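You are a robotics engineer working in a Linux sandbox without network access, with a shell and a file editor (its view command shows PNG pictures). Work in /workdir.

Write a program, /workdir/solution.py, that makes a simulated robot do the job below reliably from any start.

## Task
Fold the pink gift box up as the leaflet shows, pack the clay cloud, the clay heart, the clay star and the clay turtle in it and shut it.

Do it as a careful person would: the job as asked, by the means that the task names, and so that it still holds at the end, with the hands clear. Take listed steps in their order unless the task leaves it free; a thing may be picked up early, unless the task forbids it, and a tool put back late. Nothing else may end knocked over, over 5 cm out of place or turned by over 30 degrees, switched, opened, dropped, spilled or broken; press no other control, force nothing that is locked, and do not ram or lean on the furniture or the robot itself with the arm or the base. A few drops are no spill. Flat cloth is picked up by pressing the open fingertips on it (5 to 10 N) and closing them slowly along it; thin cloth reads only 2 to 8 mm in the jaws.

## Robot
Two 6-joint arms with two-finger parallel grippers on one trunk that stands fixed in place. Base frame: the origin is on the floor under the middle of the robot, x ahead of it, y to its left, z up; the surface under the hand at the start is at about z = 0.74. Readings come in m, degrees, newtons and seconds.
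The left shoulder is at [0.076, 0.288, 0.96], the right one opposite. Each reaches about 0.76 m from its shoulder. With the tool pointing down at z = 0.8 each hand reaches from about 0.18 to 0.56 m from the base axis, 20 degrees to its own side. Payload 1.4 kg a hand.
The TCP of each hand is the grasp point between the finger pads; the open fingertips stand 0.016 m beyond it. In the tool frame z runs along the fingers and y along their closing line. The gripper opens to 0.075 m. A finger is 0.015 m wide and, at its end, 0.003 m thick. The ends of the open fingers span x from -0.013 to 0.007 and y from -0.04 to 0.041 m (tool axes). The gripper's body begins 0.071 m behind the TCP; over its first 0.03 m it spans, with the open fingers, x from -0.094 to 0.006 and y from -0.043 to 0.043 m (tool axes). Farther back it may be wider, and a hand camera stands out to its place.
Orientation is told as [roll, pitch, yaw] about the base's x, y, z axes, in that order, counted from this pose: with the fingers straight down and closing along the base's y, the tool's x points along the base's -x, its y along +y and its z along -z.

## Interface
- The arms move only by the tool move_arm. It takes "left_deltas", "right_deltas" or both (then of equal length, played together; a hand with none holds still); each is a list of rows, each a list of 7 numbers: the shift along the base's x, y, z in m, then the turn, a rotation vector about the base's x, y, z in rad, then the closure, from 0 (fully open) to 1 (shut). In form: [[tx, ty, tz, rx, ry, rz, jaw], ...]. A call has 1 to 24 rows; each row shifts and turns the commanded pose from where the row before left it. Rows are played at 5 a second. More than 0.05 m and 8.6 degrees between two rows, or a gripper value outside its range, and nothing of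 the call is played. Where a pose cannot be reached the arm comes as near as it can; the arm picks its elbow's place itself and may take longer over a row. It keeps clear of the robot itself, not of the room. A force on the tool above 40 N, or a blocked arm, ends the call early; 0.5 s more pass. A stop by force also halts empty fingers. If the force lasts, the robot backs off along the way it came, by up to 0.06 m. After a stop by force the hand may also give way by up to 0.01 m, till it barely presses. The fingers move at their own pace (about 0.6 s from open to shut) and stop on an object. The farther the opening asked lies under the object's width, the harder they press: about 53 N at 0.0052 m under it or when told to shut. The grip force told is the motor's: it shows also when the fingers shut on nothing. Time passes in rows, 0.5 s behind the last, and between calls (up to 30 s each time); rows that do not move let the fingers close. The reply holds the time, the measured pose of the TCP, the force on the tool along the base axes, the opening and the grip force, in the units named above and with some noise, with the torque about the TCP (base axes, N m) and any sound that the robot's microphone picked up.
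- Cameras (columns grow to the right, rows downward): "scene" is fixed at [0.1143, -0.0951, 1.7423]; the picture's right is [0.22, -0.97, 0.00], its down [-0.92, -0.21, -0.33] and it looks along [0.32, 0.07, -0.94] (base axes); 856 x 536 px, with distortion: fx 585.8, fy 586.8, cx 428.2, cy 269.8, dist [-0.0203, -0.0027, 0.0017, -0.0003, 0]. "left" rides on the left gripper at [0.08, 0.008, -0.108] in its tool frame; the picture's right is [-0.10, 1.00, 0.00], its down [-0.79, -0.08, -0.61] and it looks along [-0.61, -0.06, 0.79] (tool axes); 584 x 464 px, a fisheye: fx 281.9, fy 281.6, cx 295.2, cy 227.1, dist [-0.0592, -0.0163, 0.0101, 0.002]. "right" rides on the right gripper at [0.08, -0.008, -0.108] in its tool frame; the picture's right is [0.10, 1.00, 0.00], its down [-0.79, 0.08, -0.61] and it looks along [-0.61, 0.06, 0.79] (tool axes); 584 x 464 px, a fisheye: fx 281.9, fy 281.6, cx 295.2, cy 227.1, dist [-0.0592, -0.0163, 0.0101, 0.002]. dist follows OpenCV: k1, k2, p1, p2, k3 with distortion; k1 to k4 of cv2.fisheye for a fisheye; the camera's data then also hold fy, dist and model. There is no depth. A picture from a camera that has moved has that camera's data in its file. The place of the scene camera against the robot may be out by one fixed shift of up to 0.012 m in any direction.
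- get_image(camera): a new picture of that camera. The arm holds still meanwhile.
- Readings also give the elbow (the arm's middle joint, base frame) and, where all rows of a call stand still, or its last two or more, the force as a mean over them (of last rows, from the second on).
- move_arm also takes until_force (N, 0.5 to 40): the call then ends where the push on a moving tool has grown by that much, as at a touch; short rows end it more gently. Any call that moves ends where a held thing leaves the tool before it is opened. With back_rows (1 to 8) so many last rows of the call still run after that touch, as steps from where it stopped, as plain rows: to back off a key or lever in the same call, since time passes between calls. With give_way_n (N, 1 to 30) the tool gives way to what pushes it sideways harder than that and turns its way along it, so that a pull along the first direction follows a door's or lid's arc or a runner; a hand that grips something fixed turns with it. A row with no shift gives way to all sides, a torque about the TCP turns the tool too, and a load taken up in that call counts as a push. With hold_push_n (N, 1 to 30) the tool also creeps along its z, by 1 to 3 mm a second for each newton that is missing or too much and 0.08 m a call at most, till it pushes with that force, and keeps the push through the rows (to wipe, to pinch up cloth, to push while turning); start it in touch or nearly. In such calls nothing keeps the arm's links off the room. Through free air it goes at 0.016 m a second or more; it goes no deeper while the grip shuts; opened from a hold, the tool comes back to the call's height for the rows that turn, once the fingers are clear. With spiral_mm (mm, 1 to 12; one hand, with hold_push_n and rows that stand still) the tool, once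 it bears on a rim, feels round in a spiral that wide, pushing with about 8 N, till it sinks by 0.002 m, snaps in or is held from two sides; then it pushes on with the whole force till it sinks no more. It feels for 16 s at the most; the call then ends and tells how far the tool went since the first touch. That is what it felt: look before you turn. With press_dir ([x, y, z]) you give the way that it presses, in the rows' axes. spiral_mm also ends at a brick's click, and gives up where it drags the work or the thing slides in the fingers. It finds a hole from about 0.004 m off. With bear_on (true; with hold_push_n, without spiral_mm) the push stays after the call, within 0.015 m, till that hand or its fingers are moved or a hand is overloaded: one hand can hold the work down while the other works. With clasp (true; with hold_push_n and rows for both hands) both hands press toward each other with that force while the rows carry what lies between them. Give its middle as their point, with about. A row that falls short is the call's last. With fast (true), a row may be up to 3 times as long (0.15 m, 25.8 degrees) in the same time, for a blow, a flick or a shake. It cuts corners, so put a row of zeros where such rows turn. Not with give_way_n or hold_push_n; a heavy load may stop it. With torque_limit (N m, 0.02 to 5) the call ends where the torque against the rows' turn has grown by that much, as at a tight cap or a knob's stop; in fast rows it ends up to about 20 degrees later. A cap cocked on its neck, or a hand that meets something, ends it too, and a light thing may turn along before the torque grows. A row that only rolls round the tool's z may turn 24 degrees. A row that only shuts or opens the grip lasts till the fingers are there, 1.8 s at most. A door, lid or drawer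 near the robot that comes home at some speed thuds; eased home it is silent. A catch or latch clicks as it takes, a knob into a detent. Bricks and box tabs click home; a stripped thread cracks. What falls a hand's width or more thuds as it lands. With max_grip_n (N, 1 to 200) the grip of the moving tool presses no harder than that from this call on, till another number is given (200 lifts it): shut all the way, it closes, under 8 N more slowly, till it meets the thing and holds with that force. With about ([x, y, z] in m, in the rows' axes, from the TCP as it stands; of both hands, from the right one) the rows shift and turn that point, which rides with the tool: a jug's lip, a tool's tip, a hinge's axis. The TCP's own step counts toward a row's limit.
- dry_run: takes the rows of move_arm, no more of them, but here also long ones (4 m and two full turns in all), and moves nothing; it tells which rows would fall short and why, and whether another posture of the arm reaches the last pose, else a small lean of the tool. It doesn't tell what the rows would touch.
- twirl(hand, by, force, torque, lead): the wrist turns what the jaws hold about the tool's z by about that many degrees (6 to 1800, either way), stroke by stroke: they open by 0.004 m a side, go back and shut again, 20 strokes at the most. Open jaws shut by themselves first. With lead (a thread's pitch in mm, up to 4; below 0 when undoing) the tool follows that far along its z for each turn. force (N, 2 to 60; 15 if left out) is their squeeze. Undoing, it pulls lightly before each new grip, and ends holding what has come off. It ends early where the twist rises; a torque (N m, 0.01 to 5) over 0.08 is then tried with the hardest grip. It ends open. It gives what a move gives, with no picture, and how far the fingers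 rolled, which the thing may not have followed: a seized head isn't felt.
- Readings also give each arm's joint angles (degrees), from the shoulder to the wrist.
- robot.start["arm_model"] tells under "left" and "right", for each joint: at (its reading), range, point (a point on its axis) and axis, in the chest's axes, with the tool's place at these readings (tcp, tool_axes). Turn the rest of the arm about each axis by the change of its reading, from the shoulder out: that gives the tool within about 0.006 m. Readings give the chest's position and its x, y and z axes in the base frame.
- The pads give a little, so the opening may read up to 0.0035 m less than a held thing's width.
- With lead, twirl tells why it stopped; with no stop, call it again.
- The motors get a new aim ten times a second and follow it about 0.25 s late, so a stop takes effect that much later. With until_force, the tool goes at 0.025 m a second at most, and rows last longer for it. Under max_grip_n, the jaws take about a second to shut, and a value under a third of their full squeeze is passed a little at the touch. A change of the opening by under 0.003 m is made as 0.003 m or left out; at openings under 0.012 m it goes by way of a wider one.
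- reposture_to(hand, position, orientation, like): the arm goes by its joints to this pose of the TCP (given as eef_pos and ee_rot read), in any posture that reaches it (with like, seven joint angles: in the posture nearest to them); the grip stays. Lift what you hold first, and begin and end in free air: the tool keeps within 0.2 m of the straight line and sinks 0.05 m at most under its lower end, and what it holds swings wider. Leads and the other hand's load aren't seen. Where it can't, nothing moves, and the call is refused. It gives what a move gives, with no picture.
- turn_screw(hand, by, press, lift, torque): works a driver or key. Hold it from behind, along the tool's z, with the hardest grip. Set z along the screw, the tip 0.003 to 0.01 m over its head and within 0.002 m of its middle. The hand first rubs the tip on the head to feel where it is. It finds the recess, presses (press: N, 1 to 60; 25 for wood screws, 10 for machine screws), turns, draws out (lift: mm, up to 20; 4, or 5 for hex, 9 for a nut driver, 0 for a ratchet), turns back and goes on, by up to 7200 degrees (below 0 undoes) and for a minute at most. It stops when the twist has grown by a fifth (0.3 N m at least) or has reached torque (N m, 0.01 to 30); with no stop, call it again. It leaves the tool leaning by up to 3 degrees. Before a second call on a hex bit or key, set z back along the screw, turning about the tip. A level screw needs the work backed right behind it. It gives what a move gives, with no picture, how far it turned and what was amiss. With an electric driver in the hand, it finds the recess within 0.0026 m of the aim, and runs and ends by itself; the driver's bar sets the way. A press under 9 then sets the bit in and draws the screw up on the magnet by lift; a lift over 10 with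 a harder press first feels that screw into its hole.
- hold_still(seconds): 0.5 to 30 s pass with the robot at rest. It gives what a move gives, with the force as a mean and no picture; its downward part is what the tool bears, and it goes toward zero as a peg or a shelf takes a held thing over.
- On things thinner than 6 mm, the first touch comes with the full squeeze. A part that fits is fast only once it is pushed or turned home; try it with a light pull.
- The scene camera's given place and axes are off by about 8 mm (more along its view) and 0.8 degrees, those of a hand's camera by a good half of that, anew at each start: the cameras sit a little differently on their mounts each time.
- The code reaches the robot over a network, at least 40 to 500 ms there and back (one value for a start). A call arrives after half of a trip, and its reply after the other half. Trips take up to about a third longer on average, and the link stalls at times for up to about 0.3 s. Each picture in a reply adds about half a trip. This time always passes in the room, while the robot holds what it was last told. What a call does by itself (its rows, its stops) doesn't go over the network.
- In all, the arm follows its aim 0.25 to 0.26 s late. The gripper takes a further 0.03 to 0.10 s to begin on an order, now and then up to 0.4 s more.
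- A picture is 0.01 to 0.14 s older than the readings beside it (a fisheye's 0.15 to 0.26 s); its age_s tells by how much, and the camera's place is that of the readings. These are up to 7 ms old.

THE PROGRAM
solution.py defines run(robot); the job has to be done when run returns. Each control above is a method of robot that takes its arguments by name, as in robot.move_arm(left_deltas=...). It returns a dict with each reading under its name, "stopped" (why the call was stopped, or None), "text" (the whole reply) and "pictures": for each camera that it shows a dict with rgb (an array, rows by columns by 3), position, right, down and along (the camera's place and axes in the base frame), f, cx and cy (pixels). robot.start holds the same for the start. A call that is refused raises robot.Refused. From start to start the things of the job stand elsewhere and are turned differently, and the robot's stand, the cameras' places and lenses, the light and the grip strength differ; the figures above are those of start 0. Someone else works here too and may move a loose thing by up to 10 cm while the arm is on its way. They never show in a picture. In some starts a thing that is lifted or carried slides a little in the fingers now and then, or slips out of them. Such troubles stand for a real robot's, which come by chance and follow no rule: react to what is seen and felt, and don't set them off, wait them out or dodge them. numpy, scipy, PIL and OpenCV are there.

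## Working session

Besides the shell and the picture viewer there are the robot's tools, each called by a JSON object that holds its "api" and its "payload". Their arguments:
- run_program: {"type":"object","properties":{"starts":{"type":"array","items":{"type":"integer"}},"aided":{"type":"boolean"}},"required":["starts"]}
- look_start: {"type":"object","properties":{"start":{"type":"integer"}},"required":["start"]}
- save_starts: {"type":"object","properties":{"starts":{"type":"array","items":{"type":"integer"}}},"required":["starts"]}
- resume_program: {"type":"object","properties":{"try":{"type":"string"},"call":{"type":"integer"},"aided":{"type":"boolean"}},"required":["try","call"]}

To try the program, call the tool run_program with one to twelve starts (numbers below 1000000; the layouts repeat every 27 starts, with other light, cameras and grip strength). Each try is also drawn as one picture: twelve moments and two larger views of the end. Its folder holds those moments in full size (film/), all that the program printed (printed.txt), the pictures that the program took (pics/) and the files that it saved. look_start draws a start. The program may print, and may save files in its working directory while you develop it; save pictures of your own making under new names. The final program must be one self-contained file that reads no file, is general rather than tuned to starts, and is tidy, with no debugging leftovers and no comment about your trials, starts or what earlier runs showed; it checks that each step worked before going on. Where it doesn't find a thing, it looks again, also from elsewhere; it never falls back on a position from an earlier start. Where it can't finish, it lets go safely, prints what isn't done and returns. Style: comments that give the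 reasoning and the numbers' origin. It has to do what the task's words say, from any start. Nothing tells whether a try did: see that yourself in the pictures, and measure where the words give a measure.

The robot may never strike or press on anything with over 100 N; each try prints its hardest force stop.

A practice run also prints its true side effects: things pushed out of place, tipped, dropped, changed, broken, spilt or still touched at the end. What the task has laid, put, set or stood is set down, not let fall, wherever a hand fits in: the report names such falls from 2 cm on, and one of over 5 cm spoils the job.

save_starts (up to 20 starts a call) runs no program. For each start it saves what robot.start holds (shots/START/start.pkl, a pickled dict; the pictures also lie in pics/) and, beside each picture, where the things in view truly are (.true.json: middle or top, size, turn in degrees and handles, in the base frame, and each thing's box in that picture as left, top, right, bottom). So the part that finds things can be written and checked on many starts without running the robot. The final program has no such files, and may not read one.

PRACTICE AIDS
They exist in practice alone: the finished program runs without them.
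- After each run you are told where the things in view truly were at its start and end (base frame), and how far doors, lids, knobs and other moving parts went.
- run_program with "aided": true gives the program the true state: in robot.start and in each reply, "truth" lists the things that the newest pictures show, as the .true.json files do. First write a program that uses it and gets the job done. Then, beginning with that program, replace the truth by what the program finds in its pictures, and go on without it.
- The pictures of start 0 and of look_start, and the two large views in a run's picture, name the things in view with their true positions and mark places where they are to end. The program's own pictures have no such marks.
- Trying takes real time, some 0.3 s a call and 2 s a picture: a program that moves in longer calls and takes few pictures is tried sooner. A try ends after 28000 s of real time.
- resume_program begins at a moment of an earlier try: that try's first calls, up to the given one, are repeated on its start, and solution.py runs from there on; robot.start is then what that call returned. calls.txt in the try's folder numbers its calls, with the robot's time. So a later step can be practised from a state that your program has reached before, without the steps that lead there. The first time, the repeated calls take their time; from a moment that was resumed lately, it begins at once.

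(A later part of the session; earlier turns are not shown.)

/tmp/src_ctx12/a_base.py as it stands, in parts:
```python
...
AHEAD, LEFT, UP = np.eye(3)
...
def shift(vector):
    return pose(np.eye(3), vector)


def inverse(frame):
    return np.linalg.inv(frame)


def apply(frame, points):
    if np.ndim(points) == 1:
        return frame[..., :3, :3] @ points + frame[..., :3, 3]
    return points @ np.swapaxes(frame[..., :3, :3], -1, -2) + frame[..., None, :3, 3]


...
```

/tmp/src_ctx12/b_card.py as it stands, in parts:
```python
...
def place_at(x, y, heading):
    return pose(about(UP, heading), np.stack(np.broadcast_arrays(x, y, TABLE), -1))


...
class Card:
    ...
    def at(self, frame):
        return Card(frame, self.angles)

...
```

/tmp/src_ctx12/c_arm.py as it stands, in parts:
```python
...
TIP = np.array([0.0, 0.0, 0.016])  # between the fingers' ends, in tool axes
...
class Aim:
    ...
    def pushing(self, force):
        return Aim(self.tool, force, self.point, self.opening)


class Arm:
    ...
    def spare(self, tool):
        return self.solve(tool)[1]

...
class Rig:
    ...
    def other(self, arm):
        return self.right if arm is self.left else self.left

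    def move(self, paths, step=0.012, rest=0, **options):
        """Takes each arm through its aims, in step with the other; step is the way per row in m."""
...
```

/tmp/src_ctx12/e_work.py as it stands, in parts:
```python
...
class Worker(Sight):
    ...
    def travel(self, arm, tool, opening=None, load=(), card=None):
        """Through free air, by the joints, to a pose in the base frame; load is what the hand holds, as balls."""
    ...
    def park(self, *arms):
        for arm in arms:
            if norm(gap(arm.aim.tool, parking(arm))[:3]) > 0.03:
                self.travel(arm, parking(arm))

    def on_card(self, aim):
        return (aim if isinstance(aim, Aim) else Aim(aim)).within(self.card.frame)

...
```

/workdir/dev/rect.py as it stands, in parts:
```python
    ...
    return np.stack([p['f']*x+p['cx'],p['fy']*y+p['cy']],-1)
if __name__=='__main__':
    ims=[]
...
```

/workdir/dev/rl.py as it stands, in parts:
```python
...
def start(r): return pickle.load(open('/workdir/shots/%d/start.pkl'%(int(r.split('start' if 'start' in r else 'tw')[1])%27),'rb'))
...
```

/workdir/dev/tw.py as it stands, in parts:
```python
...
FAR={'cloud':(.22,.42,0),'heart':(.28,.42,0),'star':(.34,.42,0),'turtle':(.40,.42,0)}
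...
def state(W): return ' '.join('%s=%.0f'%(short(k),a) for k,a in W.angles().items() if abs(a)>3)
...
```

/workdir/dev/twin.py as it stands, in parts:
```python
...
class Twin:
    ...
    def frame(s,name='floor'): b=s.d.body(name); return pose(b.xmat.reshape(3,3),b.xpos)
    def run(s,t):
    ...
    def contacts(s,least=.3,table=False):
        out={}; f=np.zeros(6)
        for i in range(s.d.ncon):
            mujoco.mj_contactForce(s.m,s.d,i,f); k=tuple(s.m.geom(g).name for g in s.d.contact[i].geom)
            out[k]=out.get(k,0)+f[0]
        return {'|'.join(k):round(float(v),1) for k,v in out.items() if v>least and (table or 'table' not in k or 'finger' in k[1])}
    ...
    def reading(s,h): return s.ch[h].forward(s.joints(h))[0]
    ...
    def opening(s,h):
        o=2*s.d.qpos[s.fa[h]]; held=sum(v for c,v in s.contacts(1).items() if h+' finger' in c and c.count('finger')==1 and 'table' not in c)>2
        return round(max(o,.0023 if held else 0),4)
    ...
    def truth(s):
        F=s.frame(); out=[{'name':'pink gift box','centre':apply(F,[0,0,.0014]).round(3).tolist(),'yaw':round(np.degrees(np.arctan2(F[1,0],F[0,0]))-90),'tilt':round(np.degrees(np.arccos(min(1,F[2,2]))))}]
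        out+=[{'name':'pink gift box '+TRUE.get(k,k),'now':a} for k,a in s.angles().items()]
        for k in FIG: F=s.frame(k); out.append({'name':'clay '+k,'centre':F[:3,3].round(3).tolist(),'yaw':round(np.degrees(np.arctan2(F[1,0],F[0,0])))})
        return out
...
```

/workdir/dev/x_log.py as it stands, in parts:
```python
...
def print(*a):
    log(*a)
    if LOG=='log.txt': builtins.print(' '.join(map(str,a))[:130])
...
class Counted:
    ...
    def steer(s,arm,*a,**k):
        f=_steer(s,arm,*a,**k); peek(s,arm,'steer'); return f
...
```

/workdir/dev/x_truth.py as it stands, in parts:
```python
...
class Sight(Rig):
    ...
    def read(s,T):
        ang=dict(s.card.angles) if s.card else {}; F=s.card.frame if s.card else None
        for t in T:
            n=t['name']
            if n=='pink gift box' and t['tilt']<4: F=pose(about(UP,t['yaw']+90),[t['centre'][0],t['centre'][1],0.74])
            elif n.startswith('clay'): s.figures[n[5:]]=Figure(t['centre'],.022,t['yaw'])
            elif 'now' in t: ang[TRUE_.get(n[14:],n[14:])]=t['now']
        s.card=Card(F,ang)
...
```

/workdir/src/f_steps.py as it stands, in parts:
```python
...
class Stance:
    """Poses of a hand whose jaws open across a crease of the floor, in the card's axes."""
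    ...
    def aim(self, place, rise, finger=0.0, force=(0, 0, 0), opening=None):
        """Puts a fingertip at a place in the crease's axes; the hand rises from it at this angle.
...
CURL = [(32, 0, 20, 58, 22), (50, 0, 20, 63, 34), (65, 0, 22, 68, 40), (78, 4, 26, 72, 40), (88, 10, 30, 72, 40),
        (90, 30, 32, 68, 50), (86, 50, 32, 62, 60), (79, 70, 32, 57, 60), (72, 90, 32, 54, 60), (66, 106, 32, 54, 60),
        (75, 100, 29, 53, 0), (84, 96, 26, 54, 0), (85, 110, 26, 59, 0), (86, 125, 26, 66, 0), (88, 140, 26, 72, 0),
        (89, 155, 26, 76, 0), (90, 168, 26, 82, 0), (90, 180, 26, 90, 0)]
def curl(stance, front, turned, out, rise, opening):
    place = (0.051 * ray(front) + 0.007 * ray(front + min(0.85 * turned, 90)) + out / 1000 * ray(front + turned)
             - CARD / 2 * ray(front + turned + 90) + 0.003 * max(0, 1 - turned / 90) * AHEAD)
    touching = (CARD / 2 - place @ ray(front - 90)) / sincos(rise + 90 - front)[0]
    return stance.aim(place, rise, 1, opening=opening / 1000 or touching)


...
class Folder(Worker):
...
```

View /workdir/pics/a.jpg

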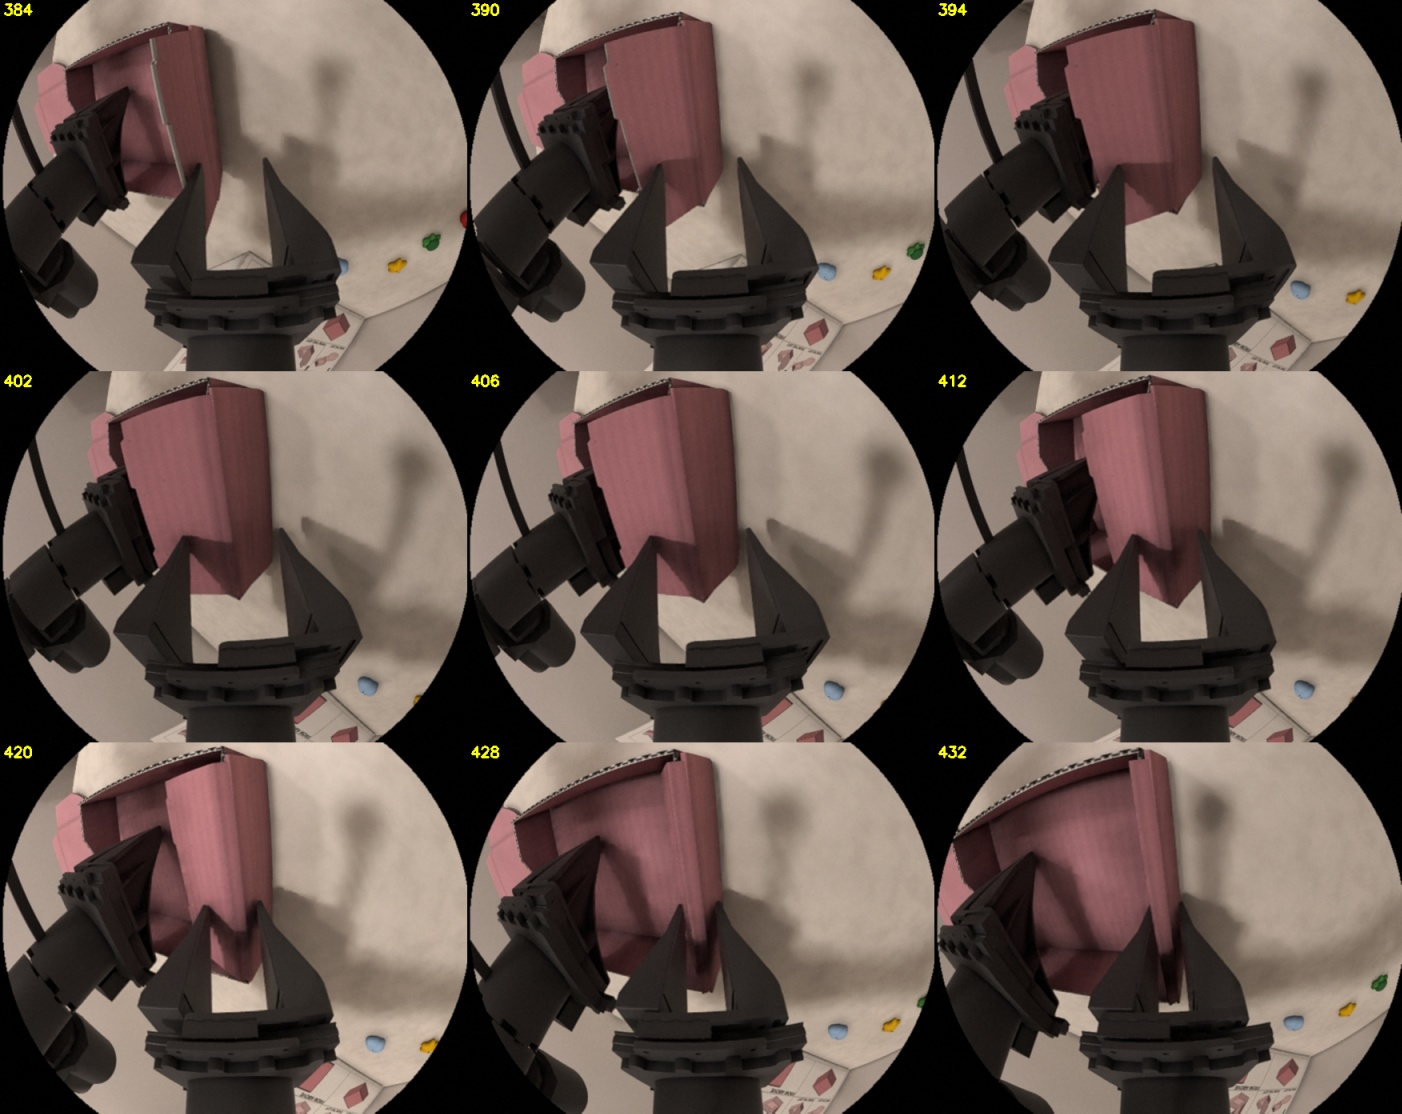

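```bash
cd /workdir
cat dev/twin.py; cat dev/u4.py; cat dev/two.sh
```

```text
"""My own rough physics model of the cell, for planning and logic tests only."""
import os; os.environ.setdefault('OMP_NUM_THREADS','1')
import pickle, json, mujoco
for _f in ('src/a_base.py','src/b_card.py'): exec(open('/workdir/'+_f).read())
GAINS=np.array([80,80,80,10,10,10.]); LAG=np.radians([0.3,0.55,0.55,0.4,0.42,0.38])
TRUE={'front':'front wall','rim':'wall top','inner':'inner wall','back':'back wall','flap':'lid flap','left wing':'left lid wing','right wing':'right lid wing'}
FIG={'cloud':((.053,.031),(150,185,225)),'heart':((.038,.038),(200,35,45)),'star':((.039,.038),(225,175,30)),'turtle':((.032,.038),(40,120,50))}
LEN={'front':155,'rim':80,'inner':80,'back':155,'lid':146,'flap':134}
def fm(a): return ' '.join('%.6g'%x for x in np.ravel(a))
def quat(R): q=Rotation.from_matrix(R).as_quat(); return fm([q[3],*q[:3]])
def layout(n):
    T={}
    for c in ('scene','left','right'):
        for t in json.load(open(f'/workdir/shots/{n%27}/pics/000_{c}.true.json'))['things']: T[t['name']]=t
    return T
class Refused(Exception): pass
class Twin:
    Refused=Refused
    def __init__(s,n,box=None,angles=None,err=1.0,mu=.4,fmu=.62,cmu=.35,seed=None,figs=None,stiff=1.0,keep=.6):
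        s.layout=n%27; s.rng=rng=np.random.default_rng(n if seed is None else seed); s.keep=keep
        st=pickle.load(open(f'/workdir/shots/{n%27}/start.pkl','rb')); T=layout(n); s.st=st
        b=T['pink gift box']; box=pose(about(UP,b['yaw']+90),[*b['centre'][:2],.74]) if box is None else box
        s.H=('left','right'); s.ch={h:Chain(st['arm_model'][h],np.array(st['chest position'])) for h in s.H}
        s.off={h:rng.normal(size=6)*np.radians([.12,.12,.12,.35,.35,.35])*err for h in s.H}
        s.cmd={h:pose(Rotation.from_euler('xyz',st[h+'_ee_rot'],degrees=True).as_matrix()@TOOL_DOWN,st[h+'_eef_pos']) for h in s.H}
        s.mount={h:inverse(s.cmd[h])@View(st['pictures'][h]).frame for h in s.H}
        s.mount_true={h:s.mount[h]@pose(turn(rng.normal(size=3)*.004*min(err,1.5)),rng.normal(size=3)*.0015*min(err,1.5)) for h in s.H}
        A='';W='';X='';act=''
        for sg in (1,-1):
            A+=f'<mesh name="f{sg}" vertex="{fm([(x,sg*y,z) for z,x0,y1 in ((.016,-.009,.003),(-.06,-.085,.025)) for x in (x0,.006) for y in (0,y1)])}"/>'
        for i,h in enumerate(s.H):
            q=s.ch[h].solve(s.cmd[h])[0]+s.off[h]; tool,pts,axes=s.ch[h].forward(q); piv=[s.ch[h].foot+[0,0,.92],*pts,pts[3]]
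            ct=f'contype="{2<<i}" conaffinity="{1|(4>>i)|8}"'
            for j in range(6):
                g=f'<geom name="{h} link{j}" type="capsule" fromto="{fm(piv[j])} {fm(piv[j+1])}" size=".03" mass="0" {ct} rgba=".9 .9 .9 1"/>' if j in(1,2,3) else ''
                W+=f'<body name="{h}{j}" gravcomp="1"><inertial pos="{fm(piv[j])}" mass="{[.5,1,.8,.4,.3,.2][j]}" diaginertia=".001 .001 .001"/><joint name="{h}{j}" pos="{fm(piv[j])}" axis="{fm(axes[j])}" ref="{q[j]}" damping="{[6,6,6,1,1,.8][j]}" armature="{[.03,.03,.03,.004,.004,.004][j]}" frictionloss="{LAG[j]*GAINS[j]}" solreffriction=".004 1" solimpfriction=".99 .999 .001"/>{g}'
                act+=f'<position joint="{h}{j}" kp="{GAINS[j]}"/>'
            W+=f'<body name="{h}" pos="{fm(tool[:3,3])}" quat="{quat(tool[:3,:3])}" gravcomp="1"><geom name="{h} body" type="box" pos="-.044 0 -.086" size=".05 .043 .015" mass=".3" {ct}/><geom name="{h} motor" type="cylinder" pos="-.044 0 -.14" size=".03 .04" mass="0" {ct}/><geom name="{h} cam" type="sphere" pos=".085 0 -.112" size=".018" mass="0" group="3" {ct}/><geom name="{h} stalk" type="capsule" fromto="0 0 -.115 .06 0 -.122" size=".007" mass="0" group="3" {ct}/>'
            for sg in (1,-1): W+=f'<body name="{h}f{sg}" gravcomp="1"><joint name="{h}f{sg}" type="slide" axis="0 {sg} 0" range="0 .0378" damping="60" armature=".5"/><geom name="{h} finger{sg}" type="mesh" mesh="f{sg}" mass=".05" priority="2" solimp=".998 .9996 .0005" friction="{fmu} .004 .001" condim="4" {ct}/></body>'
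            W+='</body>'*7; act+=f'<motor joint="{h}f1"/>'; X+=f'<joint joint1="{h}f1" joint2="{h}f-1" solref=".004 1" solimp=".999 .9999 .001"/>'
        def panel(name):
            nonlocal A
            p=PANELS[name]; o=p.outline[[0,1,-2,-1]] if name=='inner' else p.outline
            A+=f'<mesh name="{name}" vertex="{fm([(*v,z) for v in o for z in (0,CARD)])}"/>'; area=cv2.contourArea(o.astype('float32'))
            ct='contype="1" conaffinity="15" rgba=".8 .45 .5 1"'; lo,hi=o.min(0),o.max(0)
            g=f'<geom name="{name}" type="box" pos="{fm([*(lo+hi)/2,CARD/2])}" size="{fm([*(hi-lo)/2,CARD/2])}"' if abs(area-np.prod(hi-lo))<1e-6 else f'<geom name="{name}" type="mesh" mesh="{name}"'
            g+=f' mass="{area*.33}" friction="{cmu}" {ct}/>'
            if name=='inner': g+=''.join(f'<geom name="tab{k}" type="box" pos="-.1885 {k*.0415} .0014" size=".0012 .016 .0014" mass="0" friction="{cmu}" {ct}/>' for k in (1,-1))
            j=f'<joint name="{name}" pos="{fm(p.crease)}" axis="{fm(p.axis)}" damping="{.004 if "ear" not in name else .0015}" armature="1e-4" range="-1.6 3.08" frictionloss=".002"/>' if p.parent else '<joint name="box" type="free" armature="2e-5"/>'
            at='' if p.parent else f'pos="{fm(box[:3,3])}" quat="{quat(box[:3,:3])}"'
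            return f'<body name="{name}" {at}>{j}{g}'+''.join(panel(k) for k in NAMES if PANELS[k].parent==name)+'</body>'
        W+=panel('floor')
        for k,((a,b_),c) in FIG.items():
            t=T['clay '+k]; at=figs[k] if figs else (*t['centre'][:2],t['yaw'])
            A+=f'<mesh name="{k}" vertex="{fm([(a/2*np.cos(u)*f,b_/2*np.sin(u)*f,z) for u in np.arange(10)*np.pi/5 for z,f in ((-.009,.92),(0,1),(.009,.75))])}"/>'
            W+=f'<body name="{k}" pos="{at[0]} {at[1]} .7492" quat="{quat(about(UP,at[2]))}"><joint type="free" armature="1e-4" damping="2e-3"/><geom name="{k}" type="mesh" mesh="{k}" mass=".02" friction=".6" contype="8" conaffinity="15" rgba="{fm(np.array(c)/255)} 1"/></body>'
        ex=''.join(f'<exclude body1="{a}" body2="{b}"/>' for a,b in [('front','inner')]+[('floor',f'{k} {e} ear') for k in ('left','right') for e in ('front','back')])
        s.m=m=mujoco.MjModel.from_xml_string(f'<mujoco><compiler angle="radian" boundmass="1e-5" boundinertia="1e-9"/><option timestep=".002" integrator="implicitfast" cone="elliptic" impratio="20" noslip_iterations="2" iterations="30" tolerance="1e-7"><flag multiccd="enable"/></option><default><geom solref=".005 1" solimp=".98 .995 .001" rgba=".2 .2 .2 1"/></default><asset>{A}</asset><worldbody><geom name="table" type="plane" pos="0 0 .74" size="2 2 .1" friction="{mu}" priority="1" contype="1" conaffinity="15" rgba=".85 .8 .7 1"/><geom name="stand" type="box" pos="0 0 .91" size=".17 .24 .01" contype="1" conaffinity="15"/>{W}</worldbody><contact>{ex}</contact><equality>{X}</equality><actuator>{act}</actuator></mujoco>')
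        s.d=d=mujoco.MjData(m)
        s.qa={h:np.array([m.joint(f'{h}{j}').qposadr[0] for j in range(6)]) for h in s.H}; s.va={h:np.array([m.joint(f'{h}{j}').dofadr[0] for j in range(6)]) for h in s.H}; s.fa={h:m.joint(h+'f1').qposadr[0] for h in s.H}
        for h in s.H: d.qpos[s.fa[h]]=d.qpos[m.joint(h+'f-1').qposadr[0]]=.0375
        s.jid=np.array([m.joint(k).id for k in FOLDS]); s.ja=m.jnt_qposadr[s.jid]
        s.M=np.array([.24*stiff*LEN.get(k,158 if 'side' in k else 140 if 'wing' in k else 52)/158 for k in FOLDS])
        s.p=np.zeros(len(FOLDS)); s.deep=s.p.copy(); s.latched=False; s.heard=[]
        for k,a in (angles or {}).items():
            i=FOLDS.index(k); a,rest=a if isinstance(a,tuple) else (a,a); d.qpos[s.ja[i]]=np.radians(a); s.p[i]=rest; s.deep[i]=rest
        s.target={h:d.qpos[s.qa[h]].copy() for h in s.H}; s.filt={h:s.target[h].copy() for h in s.H}
        s.jaw={h:.075 for h in s.H}; s.jf=dict(s.jaw); s.grip={h:53. for h in s.H}; s.hits={}; s.last={}; s.film=[]; s.calls=0; s.peak=0
        s.run(.3); s.start=s.reply()|{'arm_model':st['arm_model'],'chest position':st['chest position'],'pictures':st['pictures'],'truth':s.truth()}; s.render=False
    def angles(s): return dict(zip(FOLDS,np.degrees(s.d.qpos[s.ja]).round(1).tolist()))
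    def frame(s,name='floor'): b=s.d.body(name); return pose(b.xmat.reshape(3,3),b.xpos)
    def run(s,t):
        m,d=s.m,s.d
        for _ in range(int(round(t/.01))):
            for i,h in enumerate(s.H):
                s.filt[h]+=(s.target[h]-s.filt[h])*.1; d.ctrl[7*i:7*i+6]=s.filt[h]
                s.jf[h]+=np.clip(s.jaw[h]-(.005 if s.jaw[h]<1e-4 else 0)-s.jf[h],-.0012,.0012)
                d.ctrl[7*i+6]=2*np.clip((s.jf[h]-2*d.qpos[s.fa[h]])*6000,-s.grip[h],53)
            q=np.degrees(d.qpos[s.ja]); s.deep=np.maximum(s.deep,abs(s.p)); w=13+.52*s.deep; s.p+=(np.clip(s.p,q-w,q+w)-s.p)*.005/1.52; s.p=np.clip(s.p,q-w*1.3,q+w*1.3); k=s.M/np.radians(w); p=s.p.copy()
            if not s.latched and q[0]>84 and abs(q[1]+q[2]-180)<7 and q[1]>80:
                s.latched=True; s.heard.append('click, click'); 
                for g in ('tab1','tab-1'): m.geom(g).contype=m.geom(g).conaffinity=0
            if s.latched: p[:3]=90.5,89,91; k[:3]=8,2,2
            m.qpos_spring[s.ja]=np.radians(p); m.jnt_stiffness[s.jid]=k; mujoco.mj_step(m,d,5)
    def contacts(s,least=.3,table=False):
        out={}; f=np.zeros(6)
        for i in range(s.d.ncon):
            mujoco.mj_contactForce(s.m,s.d,i,f); k=tuple(s.m.geom(g).name for g in s.d.contact[i].geom)
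            out[k]=out.get(k,0)+f[0]
        return {'|'.join(k):round(float(v),1) for k,v in out.items() if v>least and (table or 'table' not in k or 'finger' in k[1])}
    def joints(s,h): return s.d.qpos[s.qa[h]]-s.off[h]
    def reading(s,h): return s.ch[h].forward(s.joints(h))[0]
    def force(s,h):
        q=s.d.qpos[s.qa[h]]; tcp=s.ch[h].forward(q)[0][:3,3]; J=s.ch[h].jacobian(q,tcp).T; ax=s.ch[h].forward(q)[2]
        return -np.linalg.lstsq(np.vstack([J,ax.T]).T,-s.d.qfrc_constraint[s.va[h]],rcond=1e-3)[0][:3]
    def opening(s,h):
        o=2*s.d.qpos[s.fa[h]]; held=sum(v for c,v in s.contacts(1).items() if h+' finger' in c and c.count('finger')==1 and 'table' not in c)>2
        return round(max(o,.0023 if held else 0),4)
    def reply(s,stopped=None):
        r={'stopped':stopped,'clock':s.d.time,'text':'','pictures':{}}
        if s.heard: r['heard']=', '.join(s.heard); s.heard=[]
        for h in s.H:
            T=s.reading(h); r.update({h+'_eef_pos':T[:3,3].round(4),h+'_ee_rot':Rotation.from_matrix(T[:3,:3]@TOOL_DOWN).as_euler('xyz',degrees=True).round(1),h+'_opening':s.opening(h),h+'_contact_force':s.force(h).round(1).tolist(),h+'_gripper_force':abs(s.d.ctrl[7*s.H.index(h)+6]/2)})
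        return r
    def move_arm(s,max_grip_n=None,**k):
        rows={h:np.array(k.pop(h+'_deltas')) for h in s.H if h+'_deltas' in k}; assert not k,k; s.calls+=1; why=None
        for h,r in rows.items():
            assert 1<=len(r)<=24 and np.linalg.norm(r[:,:3],axis=1).max()<=.05 and np.linalg.norm(r[:,3:6],axis=1).max()<=.1501 and 0<=r[:,6].min() and r[:,6].max()<=1
            if max_grip_n: s.grip[h]=min(53,max_grip_n)
        s.run(.2)
        for i in range(len(next(iter(rows.values())))):
            for half in (0,1):
                for h,r in rows.items():
                    T=s.cmd[h]; s.cmd[h]=pose(turn(r[i,3:6]/2)@T[:3,:3],T[:3,3]+r[i,:3]/2); q,sp=s.ch[h].solve(s.cmd[h]); s.jaw[h]=.075*(1-r[i,6])
                    if sp<-3.5 or (np.minimum(q-s.ch[h].low,s.ch[h].high-q).min()<-.02): why=f'row {i}: {h} out of reach'
                    s.target[h]=np.clip(q,s.ch[h].low,s.ch[h].high)+s.off[h]
                s.run(.1)
            for c,v in s.contacts(.5).items():
                if any(w in c for w in ('link','body','motor','cam','stalk','stand')) or c.count('finger')==2 and 'left f' in c and 'right f' in c or 'finger' not in c and any(f in c for f in FIG) and 'floor' not in c: s.hits.setdefault(c,(s.calls,v))
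            for h in rows:
                F0=s.last.get(h,0); s.last[h]=np.linalg.norm(s.force(h)); F=min(F0,s.last[h]); s.peak=max(s.peak,F)
                if F>42: why=f'stopped in row {i} ({h} hand): force {s.force(h).round()} q={np.degrees(s.joints(h)).round()}'
            if why:
                for h in rows: s.cmd[h]=s.reading(h); s.target[h]=s.d.qpos[s.qa[h]].copy()
                break
        s.run(.5); s.film.append((s.calls,s.d.qpos.copy())); return s.reply(why)
    def hold_still(s,seconds): s.calls+=1; s.run(min(seconds,7)); s.d.time+=max(0,seconds-7); s.film.append((s.calls,s.d.qpos.copy())); return s.reply()
    def dry_run(s,**k): s.calls+=1; return {'text':'every row'}
    def truth(s):
        F=s.frame(); out=[{'name':'pink gift box','centre':apply(F,[0,0,.0014]).round(3).tolist(),'yaw':round(np.degrees(np.arctan2(F[1,0],F[0,0]))-90),'tilt':round(np.degrees(np.arccos(min(1,F[2,2]))))}]
        out+=[{'name':'pink gift box '+TRUE.get(k,k),'now':a} for k,a in s.angles().items()]
        for k in FIG: F=s.frame(k); out.append({'name':'clay '+k,'centre':F[:3,3].round(3).tolist(),'yaw':round(np.degrees(np.arctan2(F[1,0],F[0,0])))})
        return out
    def get_image(s,camera):
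        s.calls+=1; s.d.time+=.6; p=dict(s.st['pictures'][camera])
        if camera!='scene':
            F=s.reading(camera)@s.mount[camera]; p.update(position=F[:3,3],right=F[:3,0],down=F[:3,1],along=F[:3,2])
        if s.render: p['rgb']=s.render(s,camera,p)
        return {'pictures':{camera:p},'truth':s.truth()}
    def shot(s,az,el,at=None,size=.5,px=300,qpos=None):
        """orthographic sketch; az = direction looked along, in degrees from +x"""
        m=s.m; d=mujoco.MjData(m); d.qpos[:]=s.d.qpos if qpos is None else qpos; mujoco.mj_kinematics(m,d); mujoco.mj_comPos(m,d)
        at=d.body('floor').xpos+[0,0,.07]+d.body('floor').xmat.reshape(3,3)[:,0]*.04 if at is None else np.array(at)
        R=about(UP,az)@about(LEFT,el); eye=at-R[:,0]*1.5; g=(np.arange(px)/px-.5)*size/1.5
        v=unit(R[:,0]-g[None,:,None]*R[:,1]-g[:,None,None]*R[:,2]).reshape(-1,3); ids=np.zeros(len(v),'int32'); dist=np.zeros(len(v)); nr=np.zeros(3*len(v))
        m.geom('stand').group=5; mujoco.mj_multiRay(m,d,eye,v.ravel(),np.array([1,1,1,1,1,0],'uint8'),True,-1,ids,dist,nr,len(v),5); m.geom('stand').group=0
        nr=nr.reshape(-1,3); c=m.geom_rgba[ids,:3]*(.6+.4*np.abs(nr@unit([.3,.5,.8])))[:,None]; c[m.geom_rgba[ids,0]==np.float32(.2)]+=.2; c[ids<0]=1
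        im=(c.reshape(px,px,3)[...,::-1]*255).clip(0,255).astype('uint8'); I=ids.reshape(px,px); im[:-1][I[1:]!=I[:-1]]=0; im[:,:-1][I[:,1:]!=I[:,:-1]]=0
        return im
    def sheet(s,path,calls=None,views=((60,30),),cols=5,**k):
        fr=[f for f in s.film if calls is None or f[0] in calls] or [(0,None)]
        if len(fr)*len(views)>20: fr=[fr[i] for i in np.linspace(0,len(fr)-1,20//len(views)).round().astype(int)]
        ims=[]
        for c,q in fr:
            for az,el in views:
                im=s.shot(az,el,qpos=q,**k); cv2.putText(im,str(c),(3,14),0,.5,(255,0,0),1); ims.append(im)
        ims+=[0*ims[0]]*(-len(ims)%cols); cv2.imwrite(path,np.vstack([np.hstack(ims[i:i+cols]) for i in range(0,len(ims),cols)]))
exec(open('/workdir/dev/tw.py').read())
# u4.py layout first last x y dir [key=value...]
n,first,last=map(int,sys.argv[1:4]); x,y,a=map(float,sys.argv[4:7]); kw=dict(err=.5)|{k:float(v) for k,v in (t.split('=') for t in sys.argv[7:])}
if 'seed' in kw: kw['seed']=int(kw['seed'])
verbose=kw.pop('v',0); az=kw.pop('az',90); el=kw.pop('el',10); back=int(kw.pop('n',40)); size=kw.pop('size',.45)
done=[{'left side':85,'right side':19},{'right side':85},{'left back ear':88},{'left front ear':84},{'right front ear':84},{'right back ear':88},{'front':40},{'front':90,'rim':89,'inner':91,'left side':(90,85),'right side':(90,85),'left front ear':(90,84),'right front ear':(90,84)},{'back':42},{'left wing':83},{'right wing':83},{'flap':90}]
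ang={}
for d in done[:first]: ang|=d
W=Twin(n,box=place_at(x,y,a),angles=ang,figs=FAR,**kw); W.run(.5); W.start['truth']=W.truth(); J=Folder(W); t0=time.time()
if verbose:
    _m=W.move_arm
    def mv(**k):
        r=_m(**k); W.calls>=verbose and print('      ',W.calls,state(W),flat_place(W.frame()),'tilt %.0f z %.0f'%(np.degrees(np.arccos(min(1,W.frame()[2,2]))),W.frame()[2,3]*1e3-740),W.contacts(.8)); return r
    W.move_arm=mv
play(W,J,first,last); print('wall',time.time()-t0); W.sheet('pics/w.jpg',calls=range(W.calls-back,W.calls+1),views=((flat_place(W.frame())[2]+az,el),),size=size)
#!/bin/bash
# runs two commands at once
cd /workdir; (timeout 560 bash -c "$1" > /tmp/a.txt 2>&1 & timeout 560 bash -c "$2" > /tmp/b.txt 2>&1; wait); cat /tmp/a.txt; echo -----; cat /tmp/b.txt
```

```bash
cd /workdir; cat dev/tw.py; ls dev; grep -n "rim\|inner" runs/029*/log.txt runs/030*/log.txt runs/031*/log.txt | cut -c1-230 | head -70
```

```text
import time,sys,traceback
exec(open('/workdir/dev/twin.py').read())
for _f in ('src/c_arm.py','dev/x_truth.py','src/e_work.py','src/f_steps.py'): exec(compile(open('/workdir/'+_f).read(),_f,'exec'))
np.set_printoptions(suppress=True,linewidth=200,precision=3)
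FAR={'cloud':(.22,.42,0),'heart':(.28,.42,0),'star':(.34,.42,0),'turtle':(.40,.42,0)}
def short(k): return ''.join(w[0] for w in k.split()) if ' ' in k else k
_choose=Worker.choose; CPU=[0]
def choose(s,*a,**k):
    t=time.time()
    try: return _choose(s,*a,**k)
    except Trouble:
        if os.environ.get('WHY'): why(s,*a,**k)
        raise
    finally: CPU[0]+=time.time()-t
Worker.choose=choose
_bring=Worker.bring
def bring(s,p):
    w,h,f=p.way,p.helper,p.frame
    m=[round(float(s.margins(x,f[None])[0]),2) for x in (w,h) if x]+[round(float(s.joint_margin([w,h] if h else [w],w.shapes,f)),2)]
    print('    plan',getattr(w,'name',''),w.arm.name,flat_place(f).round(2),'score %.2f'%p.score,m,'cost %.2f'%w.cost,h and (h.wall,round(h.cost,2)),'%.1fs'%CPU[0]); CPU[0]=0; _bring(s,p)
Worker.bring=bring
def state(W): return ' '.join('%s=%.0f'%(short(k),a) for k,a in W.angles().items() if abs(a)>3)
def steps(J):
    other=lambda: min(SIDES,key=J.card.angles.get)
    ears=lambda: J.ears([k for k in FOLDS if 'ear' in k and J.card.angles[k]<60])
    return [('side1',J.first_side),('side2',lambda:J.side(other()))]+[('ear',ears)]*4+[('raise',J.raise_front),('front',J.front),('back',J.back)]+[(short(n),lambda n=n,t=t:J.lid_flap(n,t)) for n,t in (('left wing',143),('right wing',143),('flap',150))]+[('shut',J.shut)]
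def play(W,J,first=0,last=99):
    for k,f in steps(J)[first:last+1]:
        c=W.calls
        try: f()
        except Exception as e: print(k,'FAILED',repr(e) if isinstance(e,Trouble) else traceback.format_exc()[-400:],[(f.name,f.lineno) for f in traceback.extract_tb(e.__traceback__)[2:]],state(W),W.contacts()); return False
        finally: print('%-6s %d-%d t=%.0f'%(k,c,W.calls,W.d.time),flat_place(W.frame()),state(W),W.hits or ''); W.hits={}
    return True

def why(s,ways,helps=(),slides=()):
    places,here=places_around(s.card.frame); steps=np.min([flood(np.zeros(places.shape[:3],bool),here)]+[x[1] for x in slides],0)
    P=places[steps<np.inf]; F=place_at(*P.T); room=s.card_margin([x for w in ways[:1]+ways[-1:] for x in w.shapes],F)
    print('  why: nodes',len(P),'room',(room>0).sum(),'headings',P[:,2].min(),P[:,2].max())
    for L,tag in ((ways,'way'),(helps,'help')):
        rows=[]
        for i,w in enumerate(L):
            m=np.minimum(room,s.margins(w,F,False)); b=m.argmax(); rows.append((i,w.arm.name,round(float(s.own_margin(w)),2),round(float(m[b]),2),P[b].round(2),round(float(s.joint_margin([w],w.shapes,F[b])),2)))
        for r in sorted(rows,key=lambda r:-min(r[2],r[3],r[5]))[:5]+sorted(rows,key=lambda r:-r[3])[:2]: print('   ',tag,*r)
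build.sh
c1.pkl
c1.py
c2.py
c3.py
calib.pkl
calib.py
calib2.py
dry.py
e1.py
e10.py
e11.py
e12.py
e13.py
e14.py
e15.py
e2.py
e3.py
e4.py
e5.py
e6.py
e7.py
e8.py
e9.py
ed.py
f.sh
kin.py
kin.sh
lg.sh
lib.py
mk.sh
old_a_base.py
p1.py
p2.py
q2.py
q3.py
rect.py
rl.py
sheet.py
stiff.py
t1.py
t10.py
t11.py
t12.py
t13.py
t14.py
t15.py
t16.py
t17.py
t18.py
t19.py
t2.py
t20.py
t3.py
t4.py
t5.py
t6.py
t7.py
t8.py
t9.py
tj.py
tj.sh
tw.py
twin.py
two.sh
u1.py
u2.py
u3.py
u4.py
u5.py
v1.py
v2.py
v3.py
x_lab.py
x_log.py
x_ops.py
x_simple.py
x_truth.py
runs/029_start19/log.txt:2:  pic curl 285 {'box': ([0.454, 0.002, 0.741], -2.0, 0), 'inner': 6.7, 'rim': 45.3, 'front': 32.9}
runs/029_start19/log.txt:4:  pic curl 289 {'box': ([0.454, 0.002, 0.741], -2.0, 0), 'rim': 51.6, 'front': 40.7}
runs/029_start19/log.txt:6:  pic curl 293 {'box': ([0.454, 0.002, 0.741], -2.0, 0), 'rim': 54.6, 'inner': 3.7, 'front': 42.6}
runs/029_start19/log.txt:8:  pic curl 297 {'box': ([0.455, 0.002, 0.741], -2.0, 0), 'rim': 53.4, 'inner': 2.2, 'front': 51.6}
runs/029_start19/log.txt:11:  pic curl 301 {'box': ([0.455, 0.002, 0.741], -2.0, 0), 'rim': 30.9, 'inner': 1.6, 'right front ear': 86.8, 'front': 80.7, 'left side': 78.6, 'left front ear': 87.2, 'right side': 76.0}
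runs/029_start19/log.txt:13:  pic curl 305 {'box': ([0.455, 0.002, 0.741], -2.0, 0), 'rim': 33.5, 'front': 81.6}
runs/029_start19/log.txt:15:  pic curl 309 {'box': ([0.455, 0.002, 0.741], -2.0, 0), 'inner': 4.4, 'rim': 40.9, 'right front ear': 88.2, 'front': 83.5}
runs/029_start19/log.txt:17:  pic curl 313 {'box': ([0.455, 0.002, 0.741], -2.0, 0), 'rim': 43.6, 'inner': 8.3, 'right front ear': 95.5, 'front': 87.5, 'left front ear': 92.6}
runs/029_start19/log.txt:19:  pic curl 317 {'box': ([0.455, 0.002, 0.741], -2.0, 0), 'rim': 51.1, 'inner': 11.2, 'right front ear': 103.8, 'front': 90.9, 'left side': 80.8, 'left front ear': 99.5, 'right side': 77.8}
runs/029_start19/log.txt:21:  pic curl 321 {'box': ([0.455, 0.002, 0.741], -2.0, 0), 'rim': 58.8, 'inner': 16.4, 'right front ear': 108.5, 'front': 91.8, 'left side': 82.6, 'left front ear': 103.0, 'right side': 80.8}
runs/029_start19/log.txt:23:  pic curl 325 {'box': ([0.455, 0.002, 0.741], -2.0, 0), 'rim': 64.2, 'inner': 20.3, 'right front ear': 110.9, 'left side': 84.3, 'left front ear': 104.3, 'right side': 83.6}
runs/029_start19/log.txt:25:  pic curl 329 {'box': ([0.455, 0.002, 0.741], -2.0, 0), 'rim': 66.1, 'inner': 25.3, 'left side': 85.5, 'right side': 85.7}
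runs/029_start19/log.txt:27:  pic curl 333 {'box': ([0.455, 0.003, 0.741], -2.0, 0), 'rim': 61.4, 'inner': 37.6, 'right front ear': 110.2, 'left side': 86.2, 'left front ear': 103.0, 'right side': 87.4}
runs/029_start19/log.txt:29:  pic curl 337 {'box': ([0.455, 0.003, 0.741], -2.0, 0), 'rim': 88.1, 'right front ear': 89.5, 'inner': 62.7, 'front': 88.2, 'left side': 89.0, 'left front ear': 89.5, 'right side': 89.0}
runs/029_start19/log.txt:32:  pic curl 341 {'box': ([0.457, 0.002, 0.741], -2.0, 0), 'rim': 85.2, 'inner': 79.7}
runs/029_start19/log.txt:34:  pic curl 345 {'box': ([0.457, 0.002, 0.741], -2.0, 0), 'rim': 83.3, 'inner': 82.5}
runs/029_start19/log.txt:36:  pic  348 {'box': ([0.457, 0.003, 0.741], -2.0, 0), 'rim': 82.5, 'inner': 83.8}
runs/029_start19/log.txt:38:  pic  354 {'box': ([0.456, 0.002, 0.741], -2.0, 0), 'inner': 48.9, 'rim': 49.1, 'right front ear': 81.1, 'left side': 80.8, 'front': 52.8, 'left front ear': 83.3, 'right side': 78.7}
runs/030_start19/log.txt:3:  pic  350 {'box': ([0.458, 0.002, 0.743], -2.0, 1), 'rim': 79.5, 'inner': 88.2, 'back': 0.7}
runs/030_start19/log.txt:6:  pic  352 {'box': ([0.458, 0.002, 0.743], -2.0, 1), 'rim': 75.0, 'right front ear': 90.2, 'inner': 95.2, 'front': 89.5}
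runs/030_start19/log.txt:9:  pic  354 {'box': ([0.456, 0.0, 0.744], -2.0, 1), 'rim': 69.9, 'inner': 108.1}
runs/030_start19/log.txt:18:  pic  360 {'box': ([0.456, 0.0, 0.742], -2.0, 0), 'inner': 107.6, 'rim': 72.7}
runs/030_start19/log.txt:22:  pic  362 {'box': ([0.455, 0.0, 0.741], -2.0, 0), 'inner': 106.3}
runs/031_start19/log.txt:2:  pic  375 {'box': ([0.455, 0.0, 0.742], -2.0, 0), 'rim': 78.3, 'inner': 100.7}
runs/031_start19/log.txt:5:  pic  377 {'box': ([0.455, 0.0, 0.742], -2.0, 0), 'rim': 80.6, 'inner': 98.5}
runs/031_start19/log.txt:9:  pic  381 {'box': ([0.455, 0.0, 0.742], -2.0, 0), 'rim': 88.4, 'inner': 90.8}
runs/031_start19/log.txt:11:  pic  383 {'box': ([0.455, 0.0, 0.742], -2.0, 0), 'rim': 89.2, 'inner': 90.0}
```

```bash
cd /workdir; sed -i "s/LEN={'front':155,'rim':80,'inner':80,/LEN={'front':155,'rim':float(os.environ.get('RIM',147)),'inner':float(os.environ.get('RIM',147)),/" dev/twin.py; cat dev/x_truth.py; cat > dev/u6.py <<'EOF'
exec(open('/workdir/dev/tw.py').read())
# curl only, on a heavy floor
def trial(proc,side=82,dx=0,dz=0,stiff=1.0,verbose=False,seed=0,place=(.45,-.02,-54),arm='left',facing=None,along=.02,cmu=.35,fmu=.62,lean=0,front=40):
    ang={'left side':side,'right side':side+1,'left back ear':88,'left front ear':82,'right front ear':83,'right back ear':88,'front':front}
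    W=Twin(5,box=place_at(*place),angles=ang,figs=FAR,err=0,stiff=stiff,cmu=cmu,fmu=fmu); W.m.body('floor').mass[:]=2.5; W.run(.3); W.start['truth']=W.truth(); J=Folder(W)
    arm=getattr(J,arm); J.park(J.other(arm))
    stance=max((Stance('front',f,lean,along) for f in (1,-1)),key=lambda s:min(arm.spare(J.on_card(curl(s,*c)).tool) for c in CURL))
    J.travel(arm,J.card.frame@shift([.04*-1,0,0])@curl(stance,*CURL[0]).tool,.022)
    J.card=J.card.at(J.card.frame@shift([dx/1e3,0,dz/1e3]))
    def show(tag):
        if verbose:
            B=inverse(W.frame()); t=W.reading(arm.name); o=W.opening(arm.name)
            print('  ',W.calls,tag,state(W).replace('lbe=88 ','').replace('rbe=88','').replace('rfe','r').replace('lfe','l'),sorted([tuple((apply(B@t,TIP+[0,s*o/2,0])[::2]*1e3).round().astype(int).tolist()) for s in (1,-1)]),(B[:3,:3]@arm.force)[::2].round(1),{k.replace('left ','l').replace('right ','r').replace('front ear','fe'):v for k,v in W.contacts(.8).items()})
    try: proc(J,arm,stance,show,W)
    except Trouble as e: print('Trouble',e)
    return W
def old(J,arm,stance,show,W):
    force=np.zeros(3)
    for step in CURL:
        force=J.steer(arm,J.on_card(curl(stance,*step)),force); show(step)
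    arm.wanted_opening=0; J.move({arm:arm.aim.pushing(4*UP)},rest=5,max_grip_n=60); show('squeeze')
if __name__=='__main__' and len(sys.argv)>1:
    t=time.time(); trial(old,dx=3.7,verbose=True); print(time.time()-t)
EOF
python dev/u6.py 1 2>&1 | cut -c1-260
```

```text
class Figure:
    def __init__(s,place,radius=.022,yaw=0): s.place,s.radius,s.yaw=np.array(place,float),radius,yaw
TRUE_={'front wall':'front','wall top':'rim','inner wall':'inner','back wall':'back','lid flap':'flap','left lid wing':'left wing','right lid wing':'right wing'}
LEAF={0:(.60,.06,.58,.5),1:(.54,.1,.65,.5),2:(.64,.16,.66,.56),3:(.65,-.21,1.05,-.21),4:(.45,.22,.53,.6),5:(.59,.22,.66,.6),6:(.61,-.01,.69,.42),7:(.65,.16,.66,.56),8:(.65,.14,.66,.54),9:(.59,.12,.6,.52),10:(.65,.14,.68,.54),11:(.55,.08,.58,.48),12:(.57,.09,.57,.49),13:(.53,.14,.6,.54),14:(.61,.04,.66,.44),15:(.65,.14,.65,.54),16:(.57,.16,.55,.56),17:(.59,.02,.58,.42),18:(.65,.08,.62,.48),19:(.57,.16,.54,.56),20:(.65,.14,.62,.54),21:(.55,.06,.58,.46),22:(.63,.02,.6,.42),23:(.59,.06,.56,.46),24:(.63,.06,.68,.46),25:(.61,.04,.58,.44),26:(.57,-.04,.52,.36)}
class Sight(Rig):
    def __init__(s,robot):
        super().__init__(robot); s.card=None; s.figures={}; s.taken=set(); s.holder=None; s.wall=.46; s.read(robot.start['truth'])
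        a,b=np.array(LEAF[getattr(robot,'layout',19)]).reshape(2,2); d=unit(b-a); n=np.array([d[1],-d[0]])
        s.leaflet=((a+b)/2+n*.05,np.array([d,n]),np.array([norm(b-a)/2+.015,.065]))
    def from_leaflet(s,points):
        c,A,h=s.leaflet; return norm(np.maximum(np.abs((points[...,:2]-c)@A.T)-h,0))
    def from_room(s,p): return np.minimum(np.maximum(s.from_leaflet(p),p[...,2]-TABLE-.29),s.wall-p[...,1])
    def read(s,T):
        ang=dict(s.card.angles) if s.card else {}; F=s.card.frame if s.card else None
        for t in T:
            n=t['name']
            if n=='pink gift box' and t['tilt']<4: F=pose(about(UP,t['yaw']+90),[t['centre'][0],t['centre'][1],0.74])
            elif n.startswith('clay'): s.figures[n[5:]]=Figure(t['centre'],.022,t['yaw'])
            elif 'now' in t: ang[TRUE_.get(n[14:],n[14:])]=t['now']
        s.card=Card(F,ang)
    def believe(s,card,*a): s.card=card
    def look(s,*arms,**k):
        for a in arms: s.read(s.robot.get_image(camera=a.name)['truth'])
   5 (32, 0, 20, 58, 22) front=46 ls=82 l=82 rs=83 r=83  [(-167, 30), (-149, 41)] [ 0.7 -0.2] {'tab1|lfinger-1': 1.0, 'tab-1|lfinger-1': 1.3}
   8 (50, 0, 20, 63, 34) front=57 rim=4 inner=3 ls=82 l=83 rs=83 r=83  [(-163, 44), (-133, 59)] [1.1 0.1] {'tab-1|lfinger-1': 1.0}
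   11 (65, 0, 22, 68, 40) front=66 rim=6 inner=5 ls=81 l=85 rs=82 r=85  [(-153, 58), (-116, 73)] [1.5 0.7] {'lfinger-1|inner': 1.6}
   14 (78, 4, 26, 72, 40) front=77 rim=6 inner=6 ls=81 l=87 rs=82 r=87  [(-137, 70), (-99, 82)] [1.8 1.4] {'lfinger-1|inner': 2.5}
   17 (88, 10, 30, 72, 40) front=90 rim=7 inner=6 ls=82 l=89 rs=83 r=89  [(-117, 77), (-79, 89)] [3.2 1.1] {'lfinger-1|inner': 2.9}
   20 (90, 30, 32, 68, 50) front=91 rim=18 inner=13 ls=82 l=94 rs=83 r=94  [(-109, 70), (-63, 88)] [ 5.4 -1.6] {'lfinger-1|inner': 6.3, 'front|lfe': 3.1, 'front|rfe': 3.4}
   23 (86, 50, 32, 62, 60) front=92 rim=29 inner=14 ls=82 l=96 rs=83 r=96  [(-106, 55), (-54, 84)] [ 6.6 -3.5] {'lfinger-1|inner': 6.1, 'front|lfe': 3.0, 'front|rfe': 3.4}
   26 (79, 70, 32, 57, 60) front=92 rim=36 inner=15 ls=82 l=96 rs=83 r=95  [(-99, 46), (-50, 80)] [ 5.1 -4.3] {'lfinger-1|inner': 5.8, 'front|lfe': 1.1, 'front|rfe': 3.1}
   29 (72, 90, 32, 54, 60) front=92 rim=41 inner=15 ls=82 l=96 rs=83 r=96  [(-94, 39), (-47, 77)] [ 3.5 -7. ] {'lfinger-1|inner': 6.6}
   32 (66, 106, 32, 54, 60) front=84 rim=57 inner=19 ls=84 l=88 rs=84 r=88  [(-97, 31), (-49, 69)] [ 0.3 -7.8] {'lfinger-1|inner': 7.6}
   33 (75, 100, 29, 53, 0) front=79 rim=76 inner=18 ls=86 l=88 rs=86 r=88  [(-89, 34), (-56, 59)] [-0.4 -7.7] {'front|lfinger1': 3.8, 'lfinger-1|inner': 8.4, 'inner|lfe': 0.9}
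   36 (84, 96, 26, 54, 0) front=85 rim=76 inner=16 ls=87 l=91 rs=87 r=91  [(-86, 34), (-52, 57)] [ 3.1 -7.3] {'front|lfinger1': 7.6, 'lfinger-1|inner': 7.4}
   39 (85, 110, 26, 59, 0) front=91 rim=77 inner=17 ls=88 l=97 rs=88 r=97  [(-82, 34), (-50, 53)] [ 4.5 -6.6] {'front|lfinger1': 2.6, 'lfinger-1|inner': 9.0, 'front|lfe': 2.9, 'front|rfe': 3.0, 'rim|lfe': 1.8, 'rim|rfe': 2.3, 'inner|lfe': 2.2, 'inner|rfe': 1.5
   42 (86, 125, 26, 66, 0) front=91 rim=89 inner=17 ls=90 l=94 rs=90 r=94  [(-82, 33), (-52, 47)] [ 4.6 -6.5] {'front|lfinger1': 8.4, 'lfinger-1|inner': 9.1, 'front|lfe': 1.8, 'front|rfe': 1.9, 'rim|lfe': 1.7, 'rim|rfe': 1.6}
   45 (88, 140, 26, 72, 0) front=91 rim=96 inner=22 ls=90 l=90 rs=90 r=90  [(-82, 33), (-55, 42)] [ 4.3 -6.7] {'front|lfinger1': 14.6, 'lfinger-1|inner': 11.5, 'front|lfe': 0.9, 'front|rfe': 0.9, 'rim|lfe': 8.3, 'rim|rfe': 8.3}
   48 (89, 155, 26, 76, 0) front=91 rim=98 inner=36 ls=90 l=90 rs=90 r=90  [(-82, 34), (-60, 39)] [ 3.9 -7. ] {'front|lfinger1': 17.4, 'lfinger-1|inner': 13.7, 'front|lfe': 1.0, 'front|rfe': 1.0, 'rim|lfe': 11.5, 'rim|rfe': 11.6}
   51 (90, 168, 26, 82, 0) front=91 rim=97 inner=55 ls=90 l=90 rs=90 r=90  [(-82, 34), (-65, 36)] [ 3.4 -7.2] {'front|lfinger1': 18.0, 'lfinger-1|inner': 14.5, 'front|lfe': 1.6, 'front|rfe': 1.1, 'rim|lfe': 11.0, 'rim|rfe': 11.1}
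   54 (90, 180, 26, 90, 0) front=91 rim=96 inner=69 ls=90 l=90 rs=90 r=90  [(-82, 34), (-68, 34)] [ 2.8 -7.4] {'front|lfinger1': 29.4, 'lfinger-1|inner': 28.3, 'floor|tab1': 5.3, 'floor|tab-1': 5.3, 'rim|lfe': 7.2, 'rim|rfe': 7.2}
   55 squeeze front=90 rim=90 inner=91 ls=90 l=90 rs=90 r=90  [(-83, 35), (-73, 35)] [0. 4.] {'front|lfinger1': 54.4, 'lfinger-1|inner': 51.9}
11.686608791351318
```

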